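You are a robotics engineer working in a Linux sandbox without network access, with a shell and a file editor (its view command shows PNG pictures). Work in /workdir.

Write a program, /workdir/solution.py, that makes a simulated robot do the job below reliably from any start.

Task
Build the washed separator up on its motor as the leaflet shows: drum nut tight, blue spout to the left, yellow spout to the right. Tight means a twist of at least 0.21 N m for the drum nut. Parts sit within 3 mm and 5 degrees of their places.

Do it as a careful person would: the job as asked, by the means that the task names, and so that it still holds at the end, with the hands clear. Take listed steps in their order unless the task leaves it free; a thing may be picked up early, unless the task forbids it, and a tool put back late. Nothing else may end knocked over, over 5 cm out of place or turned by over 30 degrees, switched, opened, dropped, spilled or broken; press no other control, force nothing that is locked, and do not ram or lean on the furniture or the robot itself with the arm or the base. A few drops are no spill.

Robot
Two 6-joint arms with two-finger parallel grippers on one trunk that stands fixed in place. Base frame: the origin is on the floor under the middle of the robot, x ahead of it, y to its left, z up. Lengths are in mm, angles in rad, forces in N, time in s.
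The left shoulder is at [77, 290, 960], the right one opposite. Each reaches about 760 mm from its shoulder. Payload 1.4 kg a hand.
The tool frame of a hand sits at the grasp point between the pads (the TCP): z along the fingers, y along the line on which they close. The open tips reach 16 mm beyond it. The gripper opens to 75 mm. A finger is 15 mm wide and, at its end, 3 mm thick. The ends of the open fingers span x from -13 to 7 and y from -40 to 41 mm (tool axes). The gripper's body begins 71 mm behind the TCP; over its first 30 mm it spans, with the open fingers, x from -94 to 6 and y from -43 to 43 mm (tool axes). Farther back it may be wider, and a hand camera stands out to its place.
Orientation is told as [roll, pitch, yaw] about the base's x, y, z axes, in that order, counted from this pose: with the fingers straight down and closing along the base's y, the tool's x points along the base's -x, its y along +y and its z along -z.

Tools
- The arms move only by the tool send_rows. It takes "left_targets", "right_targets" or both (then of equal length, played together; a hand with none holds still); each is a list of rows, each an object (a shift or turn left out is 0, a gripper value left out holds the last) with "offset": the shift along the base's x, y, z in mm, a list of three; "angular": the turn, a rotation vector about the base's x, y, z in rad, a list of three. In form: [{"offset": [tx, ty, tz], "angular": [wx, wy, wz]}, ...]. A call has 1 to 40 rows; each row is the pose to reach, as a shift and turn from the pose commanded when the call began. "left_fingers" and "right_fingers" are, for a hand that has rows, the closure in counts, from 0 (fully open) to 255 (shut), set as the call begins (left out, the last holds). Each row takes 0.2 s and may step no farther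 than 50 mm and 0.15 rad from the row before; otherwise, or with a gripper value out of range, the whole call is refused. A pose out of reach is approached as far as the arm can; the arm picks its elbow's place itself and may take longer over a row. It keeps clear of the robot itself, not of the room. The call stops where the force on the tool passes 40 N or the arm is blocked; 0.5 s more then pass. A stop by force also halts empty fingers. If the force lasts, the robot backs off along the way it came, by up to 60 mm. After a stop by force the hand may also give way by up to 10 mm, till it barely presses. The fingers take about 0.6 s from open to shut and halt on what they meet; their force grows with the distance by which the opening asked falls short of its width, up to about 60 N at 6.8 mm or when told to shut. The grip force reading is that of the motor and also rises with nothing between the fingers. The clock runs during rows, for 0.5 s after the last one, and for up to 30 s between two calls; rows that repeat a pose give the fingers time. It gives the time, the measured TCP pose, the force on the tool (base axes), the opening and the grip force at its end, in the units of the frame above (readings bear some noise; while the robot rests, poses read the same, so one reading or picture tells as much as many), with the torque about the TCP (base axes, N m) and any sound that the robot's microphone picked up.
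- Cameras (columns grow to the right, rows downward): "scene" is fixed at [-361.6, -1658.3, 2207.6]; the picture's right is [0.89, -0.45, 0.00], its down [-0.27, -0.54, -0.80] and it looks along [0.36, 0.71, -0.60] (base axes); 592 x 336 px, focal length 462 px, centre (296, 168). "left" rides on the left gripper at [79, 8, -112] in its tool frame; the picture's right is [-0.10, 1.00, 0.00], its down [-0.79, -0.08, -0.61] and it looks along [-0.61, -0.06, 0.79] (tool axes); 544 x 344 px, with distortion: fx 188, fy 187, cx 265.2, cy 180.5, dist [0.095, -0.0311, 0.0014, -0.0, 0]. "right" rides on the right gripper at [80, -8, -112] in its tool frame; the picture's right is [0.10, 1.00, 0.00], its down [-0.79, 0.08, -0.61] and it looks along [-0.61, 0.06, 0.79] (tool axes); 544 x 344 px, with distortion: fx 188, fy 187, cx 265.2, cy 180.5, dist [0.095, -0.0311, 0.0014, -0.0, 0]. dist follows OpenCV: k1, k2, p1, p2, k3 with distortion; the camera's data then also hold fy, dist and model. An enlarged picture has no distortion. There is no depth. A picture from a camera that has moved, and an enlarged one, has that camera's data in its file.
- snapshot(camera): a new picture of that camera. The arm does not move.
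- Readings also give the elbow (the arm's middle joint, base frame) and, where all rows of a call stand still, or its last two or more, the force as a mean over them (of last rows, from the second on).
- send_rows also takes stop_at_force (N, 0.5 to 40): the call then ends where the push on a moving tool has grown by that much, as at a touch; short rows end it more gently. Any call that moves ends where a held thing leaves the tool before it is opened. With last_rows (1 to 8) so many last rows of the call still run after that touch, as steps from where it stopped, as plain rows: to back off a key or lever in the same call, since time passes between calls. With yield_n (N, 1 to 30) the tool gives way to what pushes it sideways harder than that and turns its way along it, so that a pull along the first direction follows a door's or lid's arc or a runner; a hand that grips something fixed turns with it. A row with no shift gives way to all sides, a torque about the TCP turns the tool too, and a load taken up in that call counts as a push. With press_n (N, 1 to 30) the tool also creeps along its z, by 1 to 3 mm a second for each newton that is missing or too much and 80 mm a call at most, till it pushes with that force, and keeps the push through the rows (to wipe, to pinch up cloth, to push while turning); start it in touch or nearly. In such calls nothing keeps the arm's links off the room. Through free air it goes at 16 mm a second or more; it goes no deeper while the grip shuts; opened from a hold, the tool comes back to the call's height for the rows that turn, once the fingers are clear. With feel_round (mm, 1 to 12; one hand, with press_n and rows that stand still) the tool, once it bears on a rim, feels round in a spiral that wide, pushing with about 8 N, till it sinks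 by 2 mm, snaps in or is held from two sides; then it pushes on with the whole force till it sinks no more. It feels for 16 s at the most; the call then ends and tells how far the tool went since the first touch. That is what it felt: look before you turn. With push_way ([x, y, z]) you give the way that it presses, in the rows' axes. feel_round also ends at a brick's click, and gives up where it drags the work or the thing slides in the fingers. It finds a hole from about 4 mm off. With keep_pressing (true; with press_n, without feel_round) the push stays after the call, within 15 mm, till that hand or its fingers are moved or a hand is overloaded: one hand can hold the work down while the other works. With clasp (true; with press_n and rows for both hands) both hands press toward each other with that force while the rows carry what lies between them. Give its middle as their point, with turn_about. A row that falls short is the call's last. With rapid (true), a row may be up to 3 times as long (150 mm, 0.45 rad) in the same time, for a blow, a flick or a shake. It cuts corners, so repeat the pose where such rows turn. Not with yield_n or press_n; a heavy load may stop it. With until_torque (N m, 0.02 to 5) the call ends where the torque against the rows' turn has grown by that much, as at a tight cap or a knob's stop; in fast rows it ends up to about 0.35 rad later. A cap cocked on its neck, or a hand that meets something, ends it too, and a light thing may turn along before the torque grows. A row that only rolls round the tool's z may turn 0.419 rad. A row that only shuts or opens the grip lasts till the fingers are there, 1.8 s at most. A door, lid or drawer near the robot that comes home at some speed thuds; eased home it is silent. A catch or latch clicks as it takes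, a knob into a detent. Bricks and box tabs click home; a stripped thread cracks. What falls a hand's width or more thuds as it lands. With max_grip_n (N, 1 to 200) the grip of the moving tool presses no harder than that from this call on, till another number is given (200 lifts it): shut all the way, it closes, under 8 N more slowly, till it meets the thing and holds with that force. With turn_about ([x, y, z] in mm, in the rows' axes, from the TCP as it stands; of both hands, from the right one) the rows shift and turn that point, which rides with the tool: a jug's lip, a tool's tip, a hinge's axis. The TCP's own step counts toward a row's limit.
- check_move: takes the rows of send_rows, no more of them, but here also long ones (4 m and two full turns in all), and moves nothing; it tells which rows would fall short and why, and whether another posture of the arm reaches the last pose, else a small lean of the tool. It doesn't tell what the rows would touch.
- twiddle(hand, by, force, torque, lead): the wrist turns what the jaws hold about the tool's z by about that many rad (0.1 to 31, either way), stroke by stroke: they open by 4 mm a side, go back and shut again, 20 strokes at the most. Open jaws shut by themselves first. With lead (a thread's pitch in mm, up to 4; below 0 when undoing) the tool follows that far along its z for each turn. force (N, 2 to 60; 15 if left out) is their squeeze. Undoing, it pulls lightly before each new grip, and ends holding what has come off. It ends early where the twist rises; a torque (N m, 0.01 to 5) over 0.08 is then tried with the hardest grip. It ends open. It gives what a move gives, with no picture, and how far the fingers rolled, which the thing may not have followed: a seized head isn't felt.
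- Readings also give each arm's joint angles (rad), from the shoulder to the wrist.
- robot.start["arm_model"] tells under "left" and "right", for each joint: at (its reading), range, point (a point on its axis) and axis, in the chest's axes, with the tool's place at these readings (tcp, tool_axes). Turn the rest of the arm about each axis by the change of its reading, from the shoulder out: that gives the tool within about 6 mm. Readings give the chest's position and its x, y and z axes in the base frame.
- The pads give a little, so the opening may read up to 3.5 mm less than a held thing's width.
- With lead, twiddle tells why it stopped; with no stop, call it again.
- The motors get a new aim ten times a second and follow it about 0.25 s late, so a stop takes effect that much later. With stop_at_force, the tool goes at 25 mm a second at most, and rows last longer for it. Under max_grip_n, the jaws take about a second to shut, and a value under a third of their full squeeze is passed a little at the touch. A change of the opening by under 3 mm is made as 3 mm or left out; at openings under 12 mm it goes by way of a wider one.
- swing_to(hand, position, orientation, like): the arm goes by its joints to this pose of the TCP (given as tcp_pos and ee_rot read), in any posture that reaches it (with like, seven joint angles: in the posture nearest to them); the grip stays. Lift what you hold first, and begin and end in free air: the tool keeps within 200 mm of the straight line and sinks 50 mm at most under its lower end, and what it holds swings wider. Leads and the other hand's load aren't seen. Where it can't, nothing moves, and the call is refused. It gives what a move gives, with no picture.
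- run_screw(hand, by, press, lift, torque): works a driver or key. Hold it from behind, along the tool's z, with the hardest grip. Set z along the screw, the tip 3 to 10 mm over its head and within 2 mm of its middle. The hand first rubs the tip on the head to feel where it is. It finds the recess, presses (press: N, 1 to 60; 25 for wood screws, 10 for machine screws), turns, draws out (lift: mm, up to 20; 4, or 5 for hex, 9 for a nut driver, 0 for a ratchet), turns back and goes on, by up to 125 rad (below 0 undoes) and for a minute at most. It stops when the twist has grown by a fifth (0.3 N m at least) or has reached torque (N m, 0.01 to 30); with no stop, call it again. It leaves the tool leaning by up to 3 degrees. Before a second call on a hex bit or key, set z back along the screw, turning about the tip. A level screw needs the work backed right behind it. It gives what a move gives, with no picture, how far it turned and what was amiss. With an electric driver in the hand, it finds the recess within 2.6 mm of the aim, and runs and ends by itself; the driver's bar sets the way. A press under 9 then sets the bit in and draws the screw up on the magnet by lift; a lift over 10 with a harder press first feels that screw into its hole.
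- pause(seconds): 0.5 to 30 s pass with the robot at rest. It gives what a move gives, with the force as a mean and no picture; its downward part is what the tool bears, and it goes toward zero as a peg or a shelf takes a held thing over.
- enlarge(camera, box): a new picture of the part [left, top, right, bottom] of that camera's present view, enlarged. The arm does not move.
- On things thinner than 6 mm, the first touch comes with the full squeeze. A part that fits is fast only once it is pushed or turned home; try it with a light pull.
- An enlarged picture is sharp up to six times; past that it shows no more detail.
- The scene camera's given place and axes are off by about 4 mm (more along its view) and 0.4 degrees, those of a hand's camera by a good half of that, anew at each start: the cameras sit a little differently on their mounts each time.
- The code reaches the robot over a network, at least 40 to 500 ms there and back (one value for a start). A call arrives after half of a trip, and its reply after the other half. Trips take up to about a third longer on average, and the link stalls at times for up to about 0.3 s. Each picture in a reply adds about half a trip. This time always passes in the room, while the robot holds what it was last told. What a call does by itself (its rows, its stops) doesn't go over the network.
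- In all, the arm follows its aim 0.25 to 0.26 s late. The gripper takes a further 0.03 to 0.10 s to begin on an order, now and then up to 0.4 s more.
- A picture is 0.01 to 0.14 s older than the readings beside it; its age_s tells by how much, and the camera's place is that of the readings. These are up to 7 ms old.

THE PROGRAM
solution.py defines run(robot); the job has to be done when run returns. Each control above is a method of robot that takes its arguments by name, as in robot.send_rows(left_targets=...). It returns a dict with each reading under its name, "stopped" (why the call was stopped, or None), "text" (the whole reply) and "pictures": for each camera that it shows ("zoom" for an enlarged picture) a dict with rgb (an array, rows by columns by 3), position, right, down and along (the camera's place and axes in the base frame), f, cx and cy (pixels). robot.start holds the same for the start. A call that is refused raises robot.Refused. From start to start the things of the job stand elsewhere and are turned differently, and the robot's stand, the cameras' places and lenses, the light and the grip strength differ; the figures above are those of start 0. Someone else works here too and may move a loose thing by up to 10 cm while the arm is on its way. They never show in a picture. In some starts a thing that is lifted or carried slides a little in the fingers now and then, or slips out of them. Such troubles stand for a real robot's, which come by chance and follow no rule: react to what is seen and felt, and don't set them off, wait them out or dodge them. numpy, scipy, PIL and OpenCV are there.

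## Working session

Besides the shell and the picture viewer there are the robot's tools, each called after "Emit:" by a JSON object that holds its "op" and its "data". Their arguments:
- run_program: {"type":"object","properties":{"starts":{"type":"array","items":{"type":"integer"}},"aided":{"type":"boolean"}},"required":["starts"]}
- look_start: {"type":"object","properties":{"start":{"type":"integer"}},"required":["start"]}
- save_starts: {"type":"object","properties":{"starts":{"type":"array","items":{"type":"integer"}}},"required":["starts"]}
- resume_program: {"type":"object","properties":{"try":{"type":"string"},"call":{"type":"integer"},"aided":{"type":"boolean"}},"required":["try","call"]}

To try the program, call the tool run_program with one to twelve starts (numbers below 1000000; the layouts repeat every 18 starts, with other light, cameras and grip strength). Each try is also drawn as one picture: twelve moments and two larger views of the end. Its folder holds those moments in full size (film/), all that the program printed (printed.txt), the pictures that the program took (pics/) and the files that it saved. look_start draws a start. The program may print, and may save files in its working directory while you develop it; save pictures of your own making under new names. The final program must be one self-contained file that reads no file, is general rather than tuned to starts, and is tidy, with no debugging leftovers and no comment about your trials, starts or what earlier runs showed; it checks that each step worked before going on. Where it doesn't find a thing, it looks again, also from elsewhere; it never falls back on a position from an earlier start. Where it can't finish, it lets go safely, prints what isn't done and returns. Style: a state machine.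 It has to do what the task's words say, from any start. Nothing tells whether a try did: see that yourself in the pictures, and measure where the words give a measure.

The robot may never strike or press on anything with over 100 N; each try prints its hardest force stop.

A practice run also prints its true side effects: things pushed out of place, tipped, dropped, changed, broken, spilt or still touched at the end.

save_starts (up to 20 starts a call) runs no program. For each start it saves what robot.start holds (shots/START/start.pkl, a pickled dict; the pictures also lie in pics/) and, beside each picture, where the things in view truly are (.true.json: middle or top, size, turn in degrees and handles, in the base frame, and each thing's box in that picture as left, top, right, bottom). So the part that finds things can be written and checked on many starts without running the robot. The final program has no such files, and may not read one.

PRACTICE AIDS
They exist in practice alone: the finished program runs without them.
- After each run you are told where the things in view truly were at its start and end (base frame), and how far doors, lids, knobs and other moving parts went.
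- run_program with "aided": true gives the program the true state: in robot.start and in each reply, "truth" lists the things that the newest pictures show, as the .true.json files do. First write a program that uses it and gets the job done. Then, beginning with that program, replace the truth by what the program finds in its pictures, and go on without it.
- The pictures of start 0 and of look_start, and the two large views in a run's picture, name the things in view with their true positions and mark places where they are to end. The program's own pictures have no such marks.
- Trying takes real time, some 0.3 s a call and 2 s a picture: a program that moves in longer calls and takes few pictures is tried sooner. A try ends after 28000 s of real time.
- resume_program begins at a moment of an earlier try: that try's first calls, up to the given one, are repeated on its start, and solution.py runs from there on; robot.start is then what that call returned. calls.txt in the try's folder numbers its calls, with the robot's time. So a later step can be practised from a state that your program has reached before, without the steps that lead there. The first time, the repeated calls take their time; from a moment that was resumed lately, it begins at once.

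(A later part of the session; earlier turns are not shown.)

```bash
cd /workdir; cat src/ba_parts.py src/c_cal.py src/d_arm.py
```

```text
# ---------------------------------------------------------------- the separator's parts

class Grip:
    """How a part is held: the pads' point `pad` (x, z in hand axes) meets it at this height, on its axis
    or, with an offset, on its wall, which may flare. The jaws come with a gap on each side."""

    def __init__(self, height, width, gap, force, pad=(0, -9), offset=0.0, flare=0.0):
        self.height, self.width, self.force, self.offset, self.flare = height, width, force, offset, flare
        self.opening = width + 2 * gap
        self.pad = np.array([pad[0], 0., pad[1]])

    def attitude(self, yaw, pitch, side):
        return about(2, yaw) @ about(0, -side * self.flare) @ attitude(0, pitch)

    def hand_place(self, foot, rot, side):
        """The TCP for a hand with this attitude on an upright part with its foot there."""
        return foot + self.height * UP + side * self.offset * unit(rot[..., 1] * FLAT) - apply(rot, self.pad)


class Tube:
    """A spout's tube, which lies along its ring's x axis and is to point this way from the motor's front."""

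    def __init__(self, heading, root_height, tip_height):
        self.heading = heading
        self.spheres = np.linspace([64, 0, root_height, 11.5], [128, 0, tip_height, 9.5], 7)
        self.line = np.linspace(self.spheres[1, :3], self.spheres[-1, :3], 20)

    def turn_in(self, view, ring, others, reach=np.pi):
        """Where the view shows it to point, as a turn from the ring's x axis, or None if it is not seen."""
        angles, radii = np.arange(-reach, reach, 0.25 * DEG), self.line[:, 0]
        points = ring.pos + self.line @ inverse(about(2, angles)) @ ring.rot.T
        pixels = view.project(points)
        shown = view.at(view.hidden, pixels) == 0
        for other in (ring, *others):
            shown &= ~other.hides(points.reshape(-1, 3), view.eye).reshape(shown.shape)
        hits = view.at(view.coloured(ring.shape.colour), pixels) & shown
        middle = np.convolve(np.tile(hits.sum(1), 3), np.ones(31), 'same')[len(angles):2 * len(angles)].argmax()
        near = abs(wrap(angles - angles[middle])) < 0.25
        offsets = wrap(angles[near] - angles[middle])[:, None]
        width = hits[near].sum(0) * 0.25 * DEG * radii
        whole = (width > 12) & (width < 45) & (shown[near] | (abs(offsets) > 15 / radii)).all(0)
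        if whole.sum() < 3:
            return None
        return angles[middle] + np.median((offsets * hits[near]).sum(0)[whole] / hits[near].sum(0)[whole])


class Kind:
    """A sort of part. Heights are those of its foot over the table: rest where it is laid out,
    clear where it passes over what takes it, mouth where it begins to engage, seat when home.
    It is let go `drop` over its seat, and lifted by `lift` to get it free. play: how far it can lie off
    the middle of the ring that bears it. weight (N): given where it makes the arm sag."""

    def __init__(self, name, shape, grip, rest, clear, mouth, seat, drop=0.0, lift=25.0, tube=None, play=0.0, weight=0.0):
        self.name, self.shape, self.grip, self.tube, self.play, self.weight = name, shape, grip, tube, play, weight
        self.rest, self.clear, self.mouth, self.seat, self.drop, self.lift = rest, clear, mouth, seat, drop, lift

    def depth(self):
        """How far the fingertips go down beside it."""
        return self.shape.top - self.grip.height + 9


def spout_shape(colour, top):
    return Shape([(40, 0), (51, 0), (51, 6), (58, 6), (58, top), (51.9, top), (51.9, 7.4), (41, 7.4), (41, 15), (40, 15)],
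                 colour, [(58, top, 0, 1), (51.87, top, 0, 1), (58, 6, 0, .6)], [(58, 6, 58, top, .5)],
                 [(55, top), (58, top / 2 + 3), (51.8, top - 8)])


MOTOR = Kind('motor', Shape(
    [(0, 0), (76, 0), (76, 8.7), (67, 8.7), (58, 86), (58, 106), (51.9, 106), (51.9, 86), (13.7, 86), (13.7, 87.5),
     (5, 87.5), (5, 98), (3.7, 100), (0, 100)], 'pale',
    [(58, 106, 0, 1), (51.89, 106, 0, 1), (13.68, 87.57, 0, 1), (76.1, 0.7, 0, .5), (51.9, 85.9, 0, .3)],
    [(58, 88, 58, 106, 1)], [(55, 106), (35, 86), (58, 95), (71, 8.7)]), None, rest=0, clear=0, mouth=0, seat=0)
BASE = Kind('drum base', Shape(
    [(0, 0), (35, 0), (35, 17.5), (29.65, 17.5), (29.65, 19), (26.5, 19), (14.5, 32), (14.5, 33.7), (9, 33.7), (9, 81),
     (7.4, 83), (5.9, 83), (5.9, 45), (0, 45)], 'pale',
    [(35, 17.5, 1, 1), (29.65, 17.5, 0, .3), (14.48, 33.7, 0, .7), (5.86, 83, -1, 1.5), (7.44, 83, 0, .7)],
    [(9, 34, 9, 80, 1)], [(32.3, 17.5), (21, 25), (11.8, 33.7)]),
    Grip(60, 18, 10, 60), rest=0, clear=116, mouth=100, seat=87.5)
RING = Kind('rubber ring', Shape(
    [(31, 2), (32.5, 0.4), (34, 2), (32.5, 3.6)], 'black',
    [(32.35, 2, -1, 1, 2), (32.35, 2, 1, 1, -2)], patches=[(32.5, 4)]),
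    Grip(2, 4, 5, 12, (-1.5, -12), 32.5), rest=20, clear=180, mouth=125, seat=105, drop=12)
DISC = Kind('cone disc', Shape(
    [(27.7, 0), (29, 0), (14.6, 16.35), (9.7, 16.35), (9.7, 15.4), (14.1, 15.4)], 'pale',
    [(29, 0, 0, 1), (14.6, 16.35, 0, .6), (9.7, 16.35, 0, 1)], [(29, 0, 14.6, 16.35, 1)], [(22, 8), (12, 16.35)]),
    Grip(0.3, 58, 6, 20, (-1.5, -12)), rest=20, clear=179, mouth=155, seat=107, drop=14, lift=32)
DIVIDER = Kind('dividing disc', Shape(
    [(27.7, 0), (29, 0), (14.6, 16.35), (13.5, 16.35), (13.5, 26.7), (9.65, 26.7), (9.65, 15.4), (14.1, 15.4)], 'red',
    [(29, 0, 0, 1), (13.47, 26.7, 0, 1), (9.62, 26.7, 0, 1), (13.47, 16.3, 0, .5)], [(29, 0, 14.6, 16.35, 1)],
    [(22, 8), (11.6, 26.7)]),
    Grip(25, 27, 8, 30, (-1, -11)), rest=20, clear=179, mouth=155, seat=125, drop=2, lift=32)
COVER = Kind('drum cover', Shape(
    [(31, 0), (34.5, 0), (34.5, 19.5), (17.5, 38.75), (17.5, 48), (9.7, 48), (9.7, 39), (14, 39), (31, 19)], 'pale',
    [(34.5, 19.5, 1, 1), (17.5, 48, 1, 1), (9.7, 48, -1, 1), (17.5, 38.75, 0, .6)],
    [(34.5, 19.5, 17.5, 38.75, .7), (34.5, 1, 34.5, 19.5, .7), (17.5, 39, 17.5, 48, .7)], [(26, 29.2), (13.6, 48)]),
    Grip(47, 35, 8, 60, (-1, -11)), rest=0, clear=179, mouth=131.5, seat=109)
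NUT = Kind('drum nut', Shape(
    [(9.2, 0), (16, 0), (16, 10), (15, 11), (9.2, 11)], 'brass',
    [(15.45, 11, 1, 1), (9.33, 11, -1, 1.5)], patches=[(12.2, 11)], rough=0.55),
    Grip(9, 32, 8, 60, (-1, -11)), rest=0, clear=178, mouth=170.5, seat=157, drop=9)
SKIM_SPOUT = Kind('blue spout', spout_shape('blue', 34), Grip(27, 6, 7, 60, offset=55),
                  rest=0, clear=180, mouth=105, seat=99, tube=Tube(np.pi / 2, 18.2, 12.4), play=1.2)
CREAM_SPOUT = Kind('yellow spout', spout_shape('yellow', 50), Grip(43, 6, 7, 60, offset=55),
                   rest=0, clear=180, mouth=133, seat=126.5, tube=Tube(-np.pi / 2, 24.7, 11.8), play=1.2)
CHAMBER = Kind('float chamber', Shape(
    [(0, 0), (51, 0), (51, 6), (58, 6), (58, 10.2), (29.5, 10.2), (29.5, 43), (26.8, 43), (26.8, 11), (0, 11)], 'pale',
    [(58, 10.2, 0, 1), (29.53, 43, 0, 1), (26.79, 43, 0, 1), (58, 6, 0, .5)], [(29.5, 11, 29.5, 43, .3)],
    [(50, 10.2), (38, 10.2), (28.2, 43)]),
    Grip(30, 59, 8, 60), rest=0, clear=188, mouth=176.5, seat=170, play=1.2)
FLOAT = Kind('float', Shape(
    [(0, 0), (20.9, 0), (23.4, 2.7), (23.4, 7.6), (20.9, 10.1), (5.7, 10.1), (5.7, 20), (4.4, 21.3), (0, 21.3)], 'orange',
    [(20.93, 7.63, 0, 1, 2.67), (20.93, 2.67, 0, 1, 2.67), (5.87, 10.3, 0, .5), (4.37, 20, 0, 1, 1.5)],
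    [(23.6, 2.67, 23.6, 7.63, 1), (5.87, 10.3, 5.87, 20, 1)], [(19, 10.3), (12, 10.3)]),
    Grip(20, 12, 6, 25, (-1, -11)), rest=0, clear=224, mouth=213, seat=181, drop=6, play=2.5)
BOWL = Kind('milk bowl', Shape(
    [(7.4, 0), (26, 0), (26, 7), (48, 9), (58, 15), (68, 28), (76, 40), (80.5, 50), (83.5, 77), (85.4, 78), (84.7, 80.4),
     (81.4, 78), (78, 50), (73.5, 40), (66, 29), (56, 17), (46, 12), (10.8, 12), (10.8, 22), (7.4, 22)], 'pale',
    [(84.7, 80.4, 0, .7), (85.5, 78, 1, .4), (81.4, 78, 0, 1), (7.4, 22, -1, 1.5), (10.8, 22, 0, .7)],
    patches=[(83, 79.5), (20, 12.5), (36, 12.5)]),
    Grip(68, 3, 10, 60, offset=79, flare=8 * DEG), rest=0, clear=226, mouth=213, seat=205, play=1.2, weight=1.9)
PLUG = Kind('milk plug', Shape(
    [(0, 0), (4, 0), (5.8, 2), (5.8, 19.5), (4.3, 23.5), (4.3, 75.9), (9.8, 75.9), (10.8, 76.9), (10.8, 88.7), (9.8, 89.7),
     (0, 89.7)], 'green',
    [(9.8, 88.7, 0, 1, 1.2), (9.8, 76.9, 0, 1, 1.2), (4, 2, 0, .5, 2)],
    [(4.5, 25.5, 4.5, 75.7, 1), (11, 76.9, 11, 88.7, 1), (6, 3, 6, 19.5, 1)], [(6, 89.9), (11, 83), (4.5, 50)]),
    Grip(85, 22, 8, 30), rest=5, clear=240, mouth=227, seat=210, drop=2, lift=34, play=1.2)
HARDEST = 200
DRUM_GRIP = Grip(11, 69, 3, HARDEST, (-1, -10))
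TURNING_GRIP = Grip(10.5, 32, 8, HARDEST, (-1, -11))
THREAD_LEAD = 1.5
DISC_PITCH = 3.0
LEAFLET = [BASE, RING] + 6 * [DISC] + [DIVIDER, COVER, NUT, SKIM_SPOUT, CREAM_SPOUT, CHAMBER, FLOAT, BOWL, PLUG]

# What the parts are laid out on, measured from their feet.
PEG = Shape([(0, -20), (58, -20), (58, -11), (13, -11), (9, 19.5), (0, 19.5)])
BOARD = Shape([(0, -20), (58, -20), (58, -11), (0, -11)])
STAND = Shape([(0, -5), (26, -5), (26, 19), (0, 19)])
BOARD_TOP = 9.0
SUPPORTS = {DISC: PEG, DIVIDER: PEG, RING: BOARD, PLUG: STAND}
RAILS = np.array([(x, y, -3, 3.5) for x in np.linspace(-36, 36, 13) for y in (-14, 14)])
LUG_EDGES = np.array([(x, side * y, 4, 0, 1, 0) for side in (1, -1) for x in (-10, 10) for y in np.linspace(80, 96, 9)])


def lug_scores(view, motor, angles):
    """How well the motor's two lugs show for each turn of the motor."""
    facing = inverse(about(2, angles))
    shown = ~motor.hides(motor.pos + LUG_EDGES[:, :3], view.eye)
    edges = LUG_EDGES[shown]
    return shown.mean() * view.edge_share(motor.pos + edges[:, :3] @ facing, edges[:, 3:] @ facing, np.ones(len(edges)), 1)


# ---------------------------------------------------------------- learning the arms' errors

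class Posture:
    """An arm's read joint angles, with the state of the play in its gears (-1 to 1)."""

    def __init__(self, q, slack=0):
        self.q, self.slack, self.torques = q, slack, gravity_torques(q)


class Calibration:
    """Finds each arm's errors from all that its camera has seen of upright things."""
    TABLE_GUESS = (730.0, 20.0)
    WORK_POSE = np.array([340., 0., -160.])

    def __init__(self, feet, mounts):
        self.feet, self.mounts = feet, mounts
        self.scaled = {hand: np.zeros(len(SPREAD)) for hand in HANDS}
        self.table = self.TABLE_GUESS[0]
        self.landmarks = []
        self.sightings = {hand: [] for hand in HANDS}
        self.tips = {hand: [] for hand in HANDS}
        self.home = Posture(joints_for(self.WORK_POSE, LEVEL))

    def errors(self, hand):
        return USUAL + SPREAD * self.scaled[hand]

    def mount(self, hand, errors=None):
        """The camera's place and axes in hand axes."""
        errors = self.errors(hand) if errors is None else errors
        eye, axes = self.mounts[hand]
        return eye + errors[..., CAMERA_SHIFT], axes @ turn(errors[..., CAMERA_TURN])

    def hand_pose(self, hand, posture, errors=None):
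        errors = self.errors(hand) if errors is None else errors
        pos, rot = true_pose(errors, posture.q, posture.torques, posture.slack)
        return pos + self.feet[hand], rot

    def camera_pose(self, hand, posture, errors=None):
        pos, rot = self.hand_pose(hand, posture, errors)
        eye, axes = self.mount(hand, errors)
        return pos + apply(rot, eye), rot @ axes

    def joints(self, hand, pos, rot, slack=0):
        """The joint readings at which the hand truly has this pose."""
        errors = self.errors(hand)
        back = turn(-errors[FOOT_TILT])
        q = joints_for(apply(back, pos - self.feet[hand] - errors[FOOT_SHIFT]), back @ rot)
        return q - joint_errors(errors, gravity_torques(q - errors[ZERO]), slack)

    def new_landmark(self, pos):
        self.landmarks.append(np.array(pos[:2]))
        return len(self.landmarks) - 1

    def add(self, hand, view, fit, landmark, height):
        """Takes in a fit of an upright thing that stands so high over the table."""
        ray = fit.pos - view.eye
        noise = fit.covariance + np.diag([.5, .5, .5, .2 * DEG, .2 * DEG]) ** 2
        noise[:3, :3] += np.outer(ray, ray) * 0.004 ** 2
        self.sightings[hand].append((
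            view.posture.q, view.posture.slack, view.axes, fit.measured.pos - view.eye,
            fit.measured.rot[:, 2], np.linalg.inv(np.linalg.cholesky(noise)), landmark, height))

    def place(self, landmark, height):
        return np.r_[self.landmarks[landmark], self.table + height]

    def misfits(self, hand, scaled, sightings, places):
        """Weighted misfits of the sightings for each row of scaled errors, and their slopes by place."""
        q, slack, axes_then, offset, axis, whiten = sightings
        eye, axes = self.camera_pose(hand, Posture(q, slack), (USUAL + SPREAD * scaled)[:, None])
        back = axes_then @ inverse(axes)
        miss = np.concatenate([apply(back, places - eye) - offset, np.cross(axis, back[..., 2])[..., :2]], -1)
        return apply(whiten, miss), whiten[..., :3] @ back[0]

    def side_misfits(self, hand, scaled):
        """Misfits of the fingertips' images, and of a TCP that is read nearly right at work."""
        errors = USUAL + SPREAD * scaled
        rows = [(self.hand_pose(hand, self.home, errors)[0] - self.feet[hand] - self.WORK_POSE) / 2.5]
        eye, axes = self.mount(hand, errors)
        for point, ray in self.tips[hand]:
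            seen = apply(inverse(axes), point - eye)
            rows.append((seen[:, :2] - ray * seen[:, 2:]) / 0.3)
        return np.hstack(rows)

    def solve(self, rounds=2):
        n = len(SPREAD)
        size = 2 * n + 1 + 2 * len(self.landmarks)
        for _ in range(rounds):
            normal = np.diag(np.r_[np.ones(2 * n), self.TABLE_GUESS[1] ** -2, np.full(size - 2 * n - 1, 1e-5)])
            pull = np.zeros(size)
            pull[2 * n] = (self.TABLE_GUESS[0] - self.table) / self.TABLE_GUESS[1] ** 2
            for k, hand in enumerate(HANDS):
                own = slice(k * n, (k + 1) * n)
                trial = self.scaled[hand] + 1e-3 * np.eye(n + 1, n, -1)
                side = self.side_misfits(hand, trial)
                slope = (side[1:] - side[0]) / 1e-3
                normal[own, own] += slope @ slope.T
                pull[own] -= slope @ side[0] + self.scaled[hand]
                if not self.sightings[hand]:
                    continue
                data = [np.array(column) for column in zip(*self.sightings[hand])]
                marks, heights = data[-2:]
                places = np.c_[np.array(self.landmarks)[marks], self.table + heights]
                miss, by_place = self.misfits(hand, trial, data[:-2], places)
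                slope = np.zeros((len(marks), 5, size))
                slope[..., own] = np.moveaxis(miss[1:] - miss[0], 0, -1) / 1e-3
                slope[..., 2 * n] = by_place[..., 2]
                for axis in (0, 1):
                    slope[np.arange(len(marks)), :, 2 * n + 1 + 2 * marks + axis] = by_place[..., axis]
                trust = np.repeat(1 / np.sqrt(1 + norm(miss[0]) ** 2 / 12), 5)
                slope = slope.reshape(-1, size)
                normal += slope.T @ (slope * trust[:, None])
                pull -= slope.T @ (trust * miss[0].ravel())
            step = np.linalg.solve(normal, pull)
            for k, hand in enumerate(HANDS):
                self.scaled[hand] = self.scaled[hand] + step[k * n:(k + 1) * n]
            self.table += step[2 * n]
            self.landmarks = [p + d for p, d in zip(self.landmarks, step[2 * n + 1:].reshape(-1, 2))]


# ---------------------------------------------------------------- moving an arm

class Arm:
    """One arm with its gripper and camera; all poses are true ones, as far as they are known."""
    FRICTION_LAG = np.array([2.6, 5.0, 5.0, 4.0, 4.5, 4.0]) * 1e-3
    STIFFNESS = np.array([80., 80., 80., 10., 10., 10.])
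    WIDEST = 75.0
    FELL_SHORT = ('out of reach', "the robot's body")

    def __init__(self, robot, name, calibration):
        self.robot, self.name, self.calibration = robot, name, calibration
        self.foot = calibration.feet[name]
        self.lens = robot.start['pictures'][name]
        self.posture = Posture(self.read_joints(*read_pose(robot.start, name)), np.zeros(6))
        self.note(robot.start)
        self.relax()
        self.other = None

    def read_joints(self, pos, rot):
        return joints_for(pos - self.foot, rot)

    def set_posture(self, q):
        self.posture = Posture(q, np.clip(self.posture.slack + (q - self.posture.q) / 0.003, -1, 1))

    def note(self, reply):
        self.set_posture(self.read_joints(*read_pose(reply, self.name)))
        self.opening = reply[self.name + '_opening']
        self.force = np.array(reply[self.name + '_contact_force'])
        self.moment = np.array(reply[self.name + '_moment'])

    def pose(self):
        return self.calibration.hand_pose(self.name, self.posture)

    def joints(self, pos, rot):
        return self.calibration.joints(self.name, pos, rot)

    def send(self, path, opening=None, **options):
        """Plays joint readings as rows. Returns why the call was stopped, or None."""
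        start, start_rot, _, _ = chain(self.commanded)
        pos, rot, _, _ = chain(np.array(path))
        options[self.name + '_targets'] = [{'offset': (p - start).tolist(), 'angular': w.tolist()}
                                           for p, w in zip(pos, turn_vector(rot @ start_rot.T))]
        if opening is not None:
            options[self.name + '_fingers'] = int(round(255 * (1 - np.clip(opening / self.WIDEST, 0, 1))))
        reply = self.robot.send_rows(**options)
        self.commanded = np.array(path[-1])
        for arm in (self, self.other):
            arm.note(reply)
            if reply['stopped'] or arm is self and any(words in reply['text'] for words in self.FELL_SHORT):
                arm.relax()
        return reply['stopped']

    def relax(self):
        """After a stop the robot takes the measured pose for the commanded one."""
        self.commanded, self.lead, self.trim, self.push = self.posture.q, np.zeros(6), np.zeros(6), np.zeros(6)

    def aim(self):
        """The joint readings at which the arm is meant to be."""
        return self.commanded - self.lead - self.trim - self.push

    def rows_along(self, joints, speed, pace):
        """Spaces rows along a dense joint path, easing in and out."""
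        joints = np.vstack([self.aim(), joints])
        pos, rot, _, _ = chain(joints)
        cost = np.maximum.reduce([norm(np.diff(pos, axis=0)) / min(0.2 * speed, 37),
                                  norm(turn_vector(rot[1:] @ inverse(rot[:-1]))) / (0.115 * pace),
                                  abs(np.diff(joints, axis=0)).max(1) / 0.15])
        done = np.r_[0, np.cumsum(cost + 1e-9)]
        count = int(np.ceil(done[-1] + 0.9))
        ease = np.minimum(1, 0.55 * np.minimum(np.arange(count) + 1, count - np.arange(count)))
        marks = np.cumsum(ease) / ease.sum() * done[-1]
        return np.stack([np.interp(marks, done, column) for column in joints.T], 1)

    def follow(self, joints, speed=210, pace=1.0, **options):
        """Moves through a dense path of joint readings, leading each joint by its friction."""
        rows = self.rows_along(joints, speed, pace)
        steps = np.diff(np.vstack([self.aim(), rows]), axis=0)
        for first in range(0, len(rows), 39):
            path = []
            for row, step in zip(rows[first:first + 39], steps[first:]):
                self.lead = np.clip(self.lead + 5 * step, -self.FRICTION_LAG, self.FRICTION_LAG)
                path.append(row + self.lead + self.trim + self.push)
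            stopped = self.send(path + path[-1:], **options)
            if stopped:
                return stopped
        return None

    def trace(self, pos, rot, speed, **options):
        """Moves through a dense list of poses."""
        joints = self.joints(pos, rot)
        if joint_room(joints[-1]) < -0.02:
            raise Trouble('a pose is out of reach')
        return self.follow(joints, speed, **options)

    def move(self, pos, rot, speed=120, **options):
        """Moves in a straight line."""
        start, start_rot = self.calibration.hand_pose(self.name, Posture(self.aim()))
        twist = turn_vector(rot @ start_rot.T)
        t = np.linspace(0, 1, int(max(norm(pos - start) / 5, norm(twist) / 0.03)) + 2)[1:, None]
        return self.trace(start + t * (pos - start), turn(t * twist) @ start_rot, speed, **options)

    def settle(self, pos, tolerance):
        """Nudges the hand against its friction till the readings put it at the place (per axis).
        The joints move as little as they can, and one that has to turn back gets its lead the other way."""
        for gain in (0.9, 0.7, 0.7, 0.7, 0.7):
            miss = pos - self.pose()[0]
            if norm(miss / tolerance) < 1:
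                return
            tcp, _, points, axes = chain(self.posture.q)
            levers = np.cross(axes, tcp - np.array(points))
            nudge = np.linalg.lstsq(np.vstack([levers.T, 80 * np.transpose(axes), 25 * np.eye(6)]),
                                    np.r_[miss * min(gain, 8 / norm(miss)), np.zeros(9)], rcond=None)[0]
            turned = np.where(abs(nudge) * norm(levers) > 0.6, np.sign(nudge) * self.FRICTION_LAG - self.lead, 0)
            self.lead, self.trim = self.lead + turned, self.trim + nudge - 0.45 * turned
            self.send([self.commanded + nudge + 0.55 * turned] * 2)

    def circle(self, pos, rot, radius):
        """Feels once round a place, and back to it."""
        a = np.linspace(0, 3 * np.pi, 60)
        r = radius * np.minimum(1, np.minimum(a, a[::-1]) / (np.pi / 2))
        self.trace(pos + np.c_[r * np.cos(a), r * np.sin(a), 0 * a], rot, 3.5 * radius)

    def bear(self, weight, point):
        """From the next move on, leads each soft joint as far as it needs to carry this weight (N) there."""
        _, _, points, axes = chain(self.posture.q)
        torques = [axis @ np.cross(point - self.foot - joint, weight * UP) for joint, axis in zip(points, axes)]
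        self.push = np.array(torques) / 1000 / self.STIFFNESS

    def press(self, force):
        """Bears straight down with this force (N)."""
        before = self.push
        self.bear(-force, self.pose()[0])
        if abs(self.push - before).max() > 0.002:
            self.send(self.commanded + np.outer([0.25, 0.5, 0.75, 1, 1], self.push - before))

    def grip(self, opening, force=None):
        options = {} if force is None else {'max_grip_n': force}
        return self.send([self.commanded], opening, **options)

    def look(self, points=None):
        """A picture: the whole view, or an enlargement round the given points."""
        if points is not None:
            pixels = View(self.lens, *self.calibration.camera_pose(self.name, self.posture)).project(points)
        for _ in range(3):
            if points is None:
                picture = self.robot.snapshot(camera=self.name)['pictures'][self.name]
            else:
                picture = enlarge(self.robot, self.name, pixels, self.lens['rgb'].shape)
            eye, axes = camera_place(picture)
            mount_eye, mount_axes = self.calibration.mounts[self.name]
            rot = axes @ mount_axes.T
            before = self.pose()[0]
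            self.set_posture(self.read_joints(eye - rot @ mount_eye, rot))
            if norm(self.pose()[0] - before) < 1.5:
                break
        view = View(picture, *self.calibration.camera_pose(self.name, self.posture))
        view.posture, view.hand = self.posture, self.name
        pos, rot = self.pose()
        solids = [np.array(PALM)] + mirrored(FINGER_TIP, self.opening) + mirrored(FINGER_ROOT, self.opening)
        view.hide([pos + solid @ rot.T for solid in solids], int(view.focal[0] / 110) + 1)
        return view

    def refresh(self, view):
        """Puts a view's camera where the calibration now has it."""
        view.eye, view.axes = self.calibration.camera_pose(self.name, view.posture)
        return view


def sight_fingers(arm):
    """Finds the open fingertips against something pale, to learn how the camera sits on the hand."""
    pos, rot = arm.pose()
    tips = np.array([point for point, in mirrored([FINGER_POINT], arm.opening)])
    view = arm.look(pos + (tips[:, None] + grid([9, 9, 9], 9)).reshape(-1, 3) @ rot.T)
    pos, rot = arm.pose()
    grey = np.log(view.image.mean(2) + 20)
    shifts = grid([3.5, 3.5, 0], 0.1)[:, :2] / view.pixel_size(pos)
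    found = []
    for tip, solid in zip(tips, mirrored(FINGER_TIP, arm.opening)):
        corners = cv2.convexHull(view.project(pos + solid @ rot.T).astype(np.float32))[:, 0]
        point = view.project(pos + rot @ tip)
        sides = np.roll(corners, -1, 0) - corners
        line = np.vstack([corner + np.arange(0, 1, 1.5 / norm(side))[:, None] * side
                          for corner, side in zip(corners, sides)])
        line = line[norm(line - point) < 11 / view.pixel_size(pos)]
        outward = unit(line - point - 8 / view.pixel_size(pos) * unit(corners.mean(0) - point))
        step = (view.at(grey, line + 2 * outward + shifts[:, None])
                - view.at(grey, line - 2 * outward + shifts[:, None])).mean(1)
        if step.max() > 0.15:
            found.append((tip, (point + shifts[step.argmax()] - view.centre) / view.focal))
    _, axes = arm.calibration.mount(arm.name)
    for tip, ray in found:
        seen = axes.T @ rot.T @ view.axes @ np.r_[ray, 1]
        arm.calibration.tips[arm.name].append((tip, seen[:2] / seen[2]))
    return len(found)


def read_pose(reply, hand):
    return np.array(reply[hand + '_tcp_pos'], float), Rotation.from_euler('xyz', reply[hand + '_ee_rot']).as_matrix()


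def enlarge(robot, camera, pixels, shape):
    """An enlarged picture round these pixels of the camera's whole view."""
    size = np.array(shape[1::-1], float)
    low, high = np.clip(pixels.min(0), 0, size), np.clip(pixels.max(0), 0, size)
    half = size / 2 * np.clip(((high - low) / size).max(), 1 / 5.5, 0.95)
    middle = np.clip((low + high) / 2, half, size - half)
    box = np.rint(np.r_[middle - half, middle + half]).astype(int).tolist()
    return robot.enlarge(camera=camera, box=box)['pictures']['zoom']


def make_arms(robot):
    feet, mounts = {}, {}
    for hand in HANDS:
        points = robot.start['arm_model'][hand]['point']
        feet[hand] = np.array(robot.start['chest position']) + [points[0][0], points[0][1], points[1][2]]
        pos, rot = read_pose(robot.start, hand)
        eye, axes = camera_place(robot.start['pictures'][hand])
        mounts[hand] = rot.T @ (eye - pos), rot.T @ axes
    calibration = Calibration(feet, mounts)
    left, right = (Arm(robot, hand, calibration) for hand in HANDS)
    left.other, right.other = right, left
    return calibration, {'left': left, 'right': right}


def frame_points(body, margin):
    """Points round a body, to aim a picture by."""
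    a = np.linspace(0, 2 * np.pi, 12, endpoint=False)
    rims = body.shape.rims
    ring = np.c_[np.cos(a), np.sin(a), 0 * a]
    return body.pos + np.vstack([ring * (r + margin) + (z + side * margin / 2) * UP
                                 for r, z in rims[:, :2] for side in (1, -1)]) @ body.rot.T
```

```bash
cd /workdir; cat src/e_plan.py
```

```text
# ---------------------------------------------------------------- the things on the table, and ways among them

# Spheres that cover the robot: x, y, z in hand axes and radius. A finger's count from its pad.
FINGER_SPHERES = np.array([(-4.5, 1.5, -14, 2), (4, 1.5, -14, 2), (-4.5, 2, -6, 2.5), (9, 2, -6, 2.5),
                           (-3.5, 3, 5, 3.5), (17, 2.5, 5, 3.5), (-2, 5, 18, 5), (24, 4, 18, 5), (2, 9, 35, 9),
                           (34, 7, 35, 8), (6, 13, 54, 13), (44, 10, 54, 12), (20, 12, 72, 14), (76, 10, 70, 12)])
BODY_SPHERES = np.array([(x, y, 86, 20) for x in (12, 45, 78) for y in (-26, 0, 26)]
                        + [(x, y, 78, 8) for x in (2, 30, 58, 86) for y in (-36, 36)]
                        + [(44, 0, z, 33) for z in (115, 145, 175)]
                        + [(x, 0, 127, 13) for x in (0, -25, -50)] + [(-87, 0, 122, 27), (82, 0, 102, 18)])
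LINK_RADII = np.array([37, 42, 50, 42, 42, 42, 44, 50])
TIP_SPHERES = 6


def carried(spheres, pos, rot):
    """Spheres (x, y, z, radius) of a frame at these poses."""
    points = pos[..., None, :] + spheres[:, :3] @ inverse(rot)
    return np.concatenate([points, np.broadcast_to(spheres[:, 3:], points.shape[:-1] + (1,))], -1)


def arm_spheres(arm, q, opening, load=()):
    """Spheres round the arm at these joint readings: the fingers' tips first, the load last."""
    fingers = np.stack([(FINGER_SPHERES + [0, opening / 2, 0, 0]) * [1, side, 1, 1] for side in (1, -1)], 1)
    pos, rot = arm.calibration.hand_pose(arm.name, Posture(q))
    _, _, (_, shoulder, elbow, cuff, wrist, _), axes = chain(q)
    links = np.stack([wrist + 60 * axes[4], (wrist + cuff) / 2, (shoulder + elbow) / 2]
                     + [cuff + t * (elbow - cuff) for t in np.linspace(0, 1, 5)], -2) + arm.foot
    return np.concatenate([carried(np.vstack([fingers.reshape(-1, 4), BODY_SPHERES]), pos, rot),
                           np.concatenate([links, 0 * links[..., :1] + LINK_RADII[:, None]], -1),
                           carried(np.reshape(load, (-1, 4)), pos, rot)], -2)


class Part:
    """One of the things to be built in. Its body is None while its place is not known."""

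    def __init__(self, kind, seat):
        self.kind, self.seat = kind, seat
        self.body = self.landmark = self.hold = None
        self.height = kind.rest
        self.last_seen = None
        self.placed = False
        self.troubles = 0
        self.shunned = []

    def forget(self, pos):
        self.body, self.landmark, self.last_seen, self.shunned = None, None, pos, []

    def spheres(self, tube=True):
        """Spheres along its outline, in its own frame."""
        shape = self.kind.shape
        corners = cv2.approxPolyDP(shape.profile.astype(np.float32), 2, True)[:, 0]
        rings = [np.c_[r * np.cos(a), r * np.sin(a), z + 0 * a, 1 + 0 * a] for r, z in corners
                 for a in [np.linspace(0, 2 * np.pi, int(r / 3) + 4, endpoint=False)]]
        return np.vstack(rings + ([self.kind.tube.spheres] if tube and self.kind.tube else []))


class Scene:
    """All that is known to stand on the table."""
    PEDESTAL = Shape([(0, -100), (90, -100), (90, 60), (0, 60)])
    PLATE_DROP, PLATE_HALF = 130.0, np.array([112., 425., 30.])
    AMPLE = 35.0
    # Waypoints round either end of a route: so far up, and so far back or to any side.
    LIFTS = ((35, 0), (70, 0), (70, 60), (110, 0), (110, 70), (160, 0), (160, 80), (160, 160), (220, 0), (220, 100),
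             (220, 200), (290, 100), (290, 220))
    DODGES = ((5, 60), (110, 75))
    MOST_LEGS = 400

    def __init__(self, calibration, arms):
        self.calibration, self.arms = calibration, arms
        self.motor = Part(MOTOR, 0)
        self.parts = [Part(kind, kind.seat + DISC_PITCH * (kind is DISC) * LEAFLET[:k].count(DISC))
                      for k, kind in enumerate(LEAFLET)]
        self.supports = []
        self.rails = np.zeros((0, 4))
        self.unknown_height = 125.0

    def bodies(self, but=None):
        return [part.body for part in [self.motor] + self.parts if part.body is not None and part is not but]

    def gaps(self, spheres, other=None, but=None, own=None):
        """How far each sphere is from the things on the table and from the other arm, if that is given."""
        points, reach = spheres[..., :3], spheres[..., 3:] + self.AMPLE
        gap = np.minimum(points[..., 2] - self.calibration.table - self.unknown_height, reach[..., 0])
        plate = np.mean([arm.foot for arm in self.arms.values()], 0) - self.PLATE_DROP * UP
        gap = np.minimum(gap, norm(np.maximum(abs(points - plate) - self.PLATE_HALF, 0)))
        low, high = (points - reach).reshape(-1, 3).min(0), (points + reach).reshape(-1, 3).max(0)
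        pedestals = [Body(self.PEDESTAL, arm.foot) for arm in self.arms.values()]
        for body in self.bodies(but) + self.supports + pedestals:
            middle = body.point((body.shape.top + body.shape.bottom) / 2)
            extent = np.array([body.shape.radius] * 2 + [(body.shape.top - body.shape.bottom) / 2])
            if (middle + extent > low).all() and (middle - extent < high).all():
                near = (abs(points - middle) < extent + reach).all(-1)
                if body is own:
                    near[..., :2 * TIP_SPHERES] = False
                if body in pedestals:
                    near &= spheres[..., 3] < 50
                gap[near] = np.minimum(gap[near], body.shape.distance(body.local(points[near])))
        groups = [self.rails]
        if other is not None:
            groups.append(arm_spheres(other, other.posture.q, other.opening)[2 * TIP_SPHERES:] + [0, 0, 0, 6])
        groups += [carried(part.kind.tube.spheres, part.body.pos, part.body.rot) for part in self.parts
                   if part.kind.tube and part.body is not None and part is not but]
        for group in groups:
            if len(group):
                around = group[:, 3].max() + reach
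                near = ((points > group[:, :3].min(0) - around) & (points < group[:, :3].max(0) + around)).all(-1)
                apart = cdist(points[near], group[:, :3]) - group[:, 3]
                gap[near] = np.minimum(gap[near], apart.min(1))
        return gap - spheres[..., 3]

    def pose_costs(self, arm, pos, rot, opening, but=None, own=None):
        """What speaks against each pose: little room for the joints or round the hand."""
        q = arm.joints(pos, rot)
        room = joint_room(q)
        costs = np.full(room.shape, np.inf)
        k = room > 0.03
        if k.any():
            spheres = arm_spheres(arm, q[k], opening)
            tips = np.arange(spheres.shape[1]) < 2 * TIP_SPHERES
            gap = self.gaps(spheres, None, but, own)
            ease = np.where(tips, gap / 3, (gap - 2) / np.clip(1.3 * spheres[..., 3], 6, 22)).min(1)
            costs[k] = np.where(ease > 0, 2 * np.maximum(0, 1 - ease) ** 2 + 2 * np.maximum(0, 1 - room[k] / 0.3) ** 2,
                                np.inf)
        return costs

    def room_for(self, part, spheres, pos, rot):
        """The gap to all else of these spheres of a part, were it put on the table like that."""
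        kept, self.unknown_height = self.unknown_height, -100.0
        gaps = self.gaps(carried(spheres, pos, rot), None, part).min(-1)
        self.unknown_height = kept
        return gaps

    def free_spots(self, part):
        """Places on the table where the part can be put down, the roomiest and nearest to the motor first."""
        spots = self.area[self.area[:, 0] < self.motor.body.pos[0] - 20]
        spots = np.c_[spots, np.full(len(spots), self.calibration.table)]
        free = self.room_for(part, part.spheres(tube=False), spots, LEVEL)
        merit = np.where(free > 14, np.minimum(free, 35) - 0.05 * norm(spots - self.motor.body.pos), -np.inf)
        return spots[peaks(spots, merit, 55, 12)]

    def waypoints(self, arm, q):
        """Joint readings for the hand over and round the place that it has at q."""
        pos, rot = self.calibration.hand_pose(arm.name, Posture(q))
        inward = unit((arm.foot - pos) * FLAT)
        shifts = [rise * UP + back * inward for rise, back in self.LIFTS]
        shifts += [rise * UP + aside * way for rise, aside in self.DODGES
                   for way in about(2, np.arange(8) * np.pi / 4) @ inward]
        tilts = turn(np.outer([0, 0.15, 0.3, 0.45], np.cross(UP, inward))) @ rot
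        options = arm.joints(pos + np.array(shifts)[:, None], tilts)
        return [row[room > 0.05][0] for row, room in zip(options, joint_room(options)) if room.max() > 0.05]

    def clearances(self, arm, path, opening, part=None):
        """The least gap at each of the joint readings, with the part that is held."""
        load = () if part is None else carried(part.spheres(), *part.hold)
        return self.gaps(arm_spheres(arm, path, opening, load), arm.other).min(-1)

    def route(self, arm, goal, opening, part=None):
        """A dense joint path to the goal that keeps clear of things, with the part that is held."""
        nodes = np.array([arm.aim(), goal] + self.waypoints(arm, arm.aim()) + self.waypoints(arm, goal))
        at_nodes = self.clearances(arm, nodes, opening, part)
        places = np.stack([chain(nodes)[0], chain(nodes)[2][4]], 1)
        lengths = np.maximum(norm(places[:, None] - places).max(-1), 150 * abs(nodes[:, None] - nodes).max(-1))

        def stretch(i, j):
            return np.linspace(nodes[i], nodes[j], int(max(lengths[i, j] / 9, 3)))

        def wanted(path):
            from_ends = norm(chain(path)[0][:, None] - places[:2, 0])
            return np.minimum(margin, (at_nodes[:2] - 2.5 + 0.012 * margin * from_ends).min(1))

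        for margin in (22, 14, 8):
            costs, checked = np.where(at_nodes < wanted(nodes), np.inf, lengths + 25), set()
            while len(checked) < self.MOST_LEGS:
                total, before = dijkstra(costs, indices=0, return_predecessors=True)
                if not np.isfinite(total[1]):
                    break
                way = [1]
                while way[0] != 0:
                    way.insert(0, before[way[0]])
                legs = list(zip(way, way[1:]))
                for leg in [leg for leg in legs if leg not in checked]:
                    path = stretch(*leg)
                    checked.add(leg)
                    if (self.clearances(arm, path, opening, part) < wanted(path)).any():
                        costs[leg] = np.inf
                        break
                else:
                    return np.vstack([stretch(*leg) for leg in legs])
        raise Trouble('there is no clear way')


class Plan:
    """How a part goes from where it is to a goal: by which arm, held how, turned which way."""
    PITCHES = np.arange(-0.28, 1.1, 0.07)
    YAWS = np.linspace(-np.pi, np.pi, 48, endpoint=False)
    STAND_OFF = (45.0, 6.0)
    HOVER = 12.0

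    def __init__(self, scene, part, goal):
        self.scene, self.part = scene, part
        self.sides = np.array([1, -1] if part.kind.grip.offset else [0])
        on_axis = norm((part.body.pos - goal.pos) * FLAT) < 30
        self.lift = goal.pos[2] - part.seat + part.kind.clear + self.HOVER - part.body.pos[2] if on_axis else part.kind.lift
        take = self.costs(part.body, [self.lift], self.STAND_OFF[0], shunned=part.shunned)
        rise = part.kind.clear + self.HOVER - part.seat - part.kind.drop
        put = self.costs(goal, [0.35 * rise, rise], 15, part.kind.drop)
        best = self.join(take, put)
        self.goal, self.final = goal, True
        if best[0] > 5:
            detour = min(self.detours(take, put), key=lambda way: way[0], default=(np.inf,))
            if detour[0] + 3 < best[0]:
                _, best, self.goal = detour
                self.final = False
        if not np.isfinite(best[0]):
            raise Trouble('no grip on the %s is in reach' % part.kind.name)
        self.cost, hand, side, pitch, take_yaw, put_yaw = best
        self.arm, self.side = scene.arms[HANDS[hand]], self.sides[side]
        self.take_rot, self.put_rot = (part.kind.grip.attitude(self.yaw(body) + self.YAWS[k], self.PITCHES[pitch], self.side)
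                                       for body, k in ((part.body, take_yaw), (self.goal, put_yaw)))

    def retreat(self):
        """How far the open hand rises from the part till it is over everything there."""
        kind = self.part.kind
        return max(kind.depth() + 15, self.final * (kind.clear + 10 - self.part.seat - kind.drop - kind.grip.height))

    def yaw(self, body):
        return bearing(body.rot[:, 0]) if self.part.kind.tube else 0.0

    def costs(self, body, lifts, above, drop=0.0, bare=False, shunned=()):
        """The costs of having the hand on the part there, by hand, side, pitch and yaw from the part's."""
        scene, part, grip = self.scene, self.part, self.part.kind.grip
        yaws = self.yaw(body) + self.YAWS
        rot = grip.attitude(yaws, self.PITCHES[:, None], self.sides[:, None, None])
        pos = grip.hand_place(body.pos, rot, self.sides[:, None, None, None]) + drop * UP
        kept, part.body = part.body, None if bare else body
        table = []
        for arm in scene.arms.values():
            aside = wrap(yaws - bearing(body.pos - arm.foot))
            worst = np.zeros(pos.shape[:-1])
            costs = worst + np.where(abs(aside) < 1.7, 0.4 * aside ** 2 + 1.2 * abs(self.PITCHES[:, None]), np.inf)
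            for failed in [failed for by, failed in shunned if by is arm]:
                costs += 3 * np.maximum(0, 1 - norm(norm(rot - failed)) / 0.8)
            stations = [(pos + lift * UP, grip.width, part) for lift in lifts]
            stations += [(pos + lift * UP, grip.opening, None) for lift in (0, part.kind.depth() + above)]
            for place, opening, but in stations:
                k = np.isfinite(costs + worst)
                if k.any():
                    worst[k] = np.maximum(worst[k], scene.pose_costs(arm, place[k], rot[k], opening, but, part.body))
            table.append(costs + worst)
        part.body = kept
        return np.array(table)

    def join(self, take, put):
        """The cheapest pairing: cost, hand, side, pitch, and the yaws for taking and putting."""
        if self.part.kind.tube:
            total = take + put
            k = np.unravel_index(total.argmin(), total.shape)
            return total[k], *k, k[-1]
        total = take.min(-1) + put.min(-1)
        k = np.unravel_index(total.argmin(), total.shape)
        return total[k], *k, take[k].argmin(), put[k].argmin()

    def detours(self, take, put):
        """Ways by a free spot of the table, where the part changes hands or is gripped anew."""
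        scene, part = self.scene, self.part
        for spot in scene.free_spots(part):
            there = self.costs(Body(part.kind.shape, spot), [40], self.STAND_OFF[0], bare=True)
            for n in range(0, len(self.YAWS), 2) if part.kind.tube else [0]:
                rot = about(2, n * 2 * np.pi / len(self.YAWS))
                if not part.kind.tube or scene.room_for(part, part.kind.tube.spheres, spot, rot) > 14:
                    turned = np.roll(there, -n, -1)
                    first = self.join(take, turned)
                    yield first[0] + 1.3 * self.join(turned, put)[0], first, Body(part.kind.shape, spot, rot)


class Strokes:
    """The drum spins freely: where one hand holds its cover, and the arc in which the other turns the nut."""
    STEP = 0.07
    APART = 10.0
    OVER = 28.0
    WAY_IN = np.array([(0, 0, 0), (0, 0, 22), (-25, 0, 50)])

    def __init__(self, scene, cover, nut):
        self.scene, self.cover, self.nut = scene, cover, nut
        self.drum, self.seat = cover.body.pos, cover.body.point(COVER.shape.top)
        arms = list(scene.arms.values())
        best = max((way for pair in (arms, arms[::-1]) for way in self.ways(*pair)), key=lambda way: way[0], default=None)
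        if best is None:
            raise Trouble('there is no room to hold the drum and turn the nut')
        self.merit, self.holder, self.turner, self.hold_yaw, self.hold_pitch, self.pitch, self.start, self.end = best

    def holder_pose(self, stage, yaw=None, pitch=None):
        yaw, pitch = (self.hold_yaw, self.hold_pitch) if yaw is None else (yaw, pitch)
        rot = attitude(yaw, pitch)
        return DRUM_GRIP.hand_place(self.drum, rot, 0) + about(2, yaw) @ self.WAY_IN[stage], rot

    def turner_pose(self, yaw, lift=0.0):
        rot = attitude(yaw, self.pitch)
        return TURNING_GRIP.hand_place(self.seat + lift * UP, rot, 0), rot

    def looking_yaw(self, lift):
        """The first yaw of the arc at which the turning hand's camera looks well past the holding hand."""
        yaws = np.linspace(self.start, self.end, 12)
        pos, rot = self.turner_pose(yaws, lift)
        eyes = pos + rot @ self.scene.calibration.mount(self.turner.name)[0]
        sight = np.linspace(eyes, self.seat, 12)[:9].reshape(-1, 3)
        holder = arm_spheres(self.holder, self.holder.posture.q, DRUM_GRIP.width)
        gaps = (cdist(sight, holder[:, :3]) - holder[:, 3]).min(1).reshape(-1, len(yaws)).min(0)
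        return yaws[np.minimum(gaps, 20).argmax()]

    def ways(self, holder, turner):
        scene, foot = self.scene, self.seat
        hold_yaws, hold_pitches = (a.ravel() for a in np.meshgrid(
            bearing(foot - holder.foot) + np.arange(-1.2, 1.21, 0.12), np.arange(0.7, 1.5, 0.08)))
        poses = [self.holder_pose(stage, hold_yaws, hold_pitches) for stage in range(len(self.WAY_IN))]
        hold_costs = np.max([scene.pose_costs(holder, *pose, Arm.WIDEST, self.cover) for pose in poses], 0)
        yaws = bearing(foot - turner.foot) + np.arange(1.6, -1.61, -self.STEP)
        pitches = np.arange(0.14, 0.8, 0.07)
        rot = attitude(yaws[None], pitches[:, None])
        pos = TURNING_GRIP.hand_place(foot, rot, 0)
        free = np.all([scene.pose_costs(turner, pos + rise * UP, rot, NUT.grip.opening, self.nut) < 1.7
                       for rise in (3, 32)], 0)
        if not free.any():
            return
        own = arm_spheres(turner, turner.joints(pos[free], rot[free]), NUT.grip.opening)
        for k in np.flatnonzero(hold_costs < 1.7):
            other = arm_spheres(holder, holder.joints(poses[0][0][k], poses[0][1][k]), DRUM_GRIP.width)
            apart = (cdist(own[..., :3].reshape(-1, 3), other[:, :3]) - other[:, 3]).min(1).reshape(len(own), -1)
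            clear = free.copy()
            clear[free] = (apart - own[..., 3]).min(1) > self.APART
            for pitch, row in zip(pitches, clear):
                for first, last in np.flatnonzero(np.diff(np.r_[0, row, 0])).reshape(-1, 2):
                    arc = min(yaws[first] - yaws[last - 1], 2.0)
                    if arc > 0.4:
                        yield (np.log(arc) - 0.35 * hold_costs[k] - 0.5 * pitch, holder, turner, hold_yaws[k],
                               hold_pitches[k], pitch, yaws[first], yaws[first] - arc)
```

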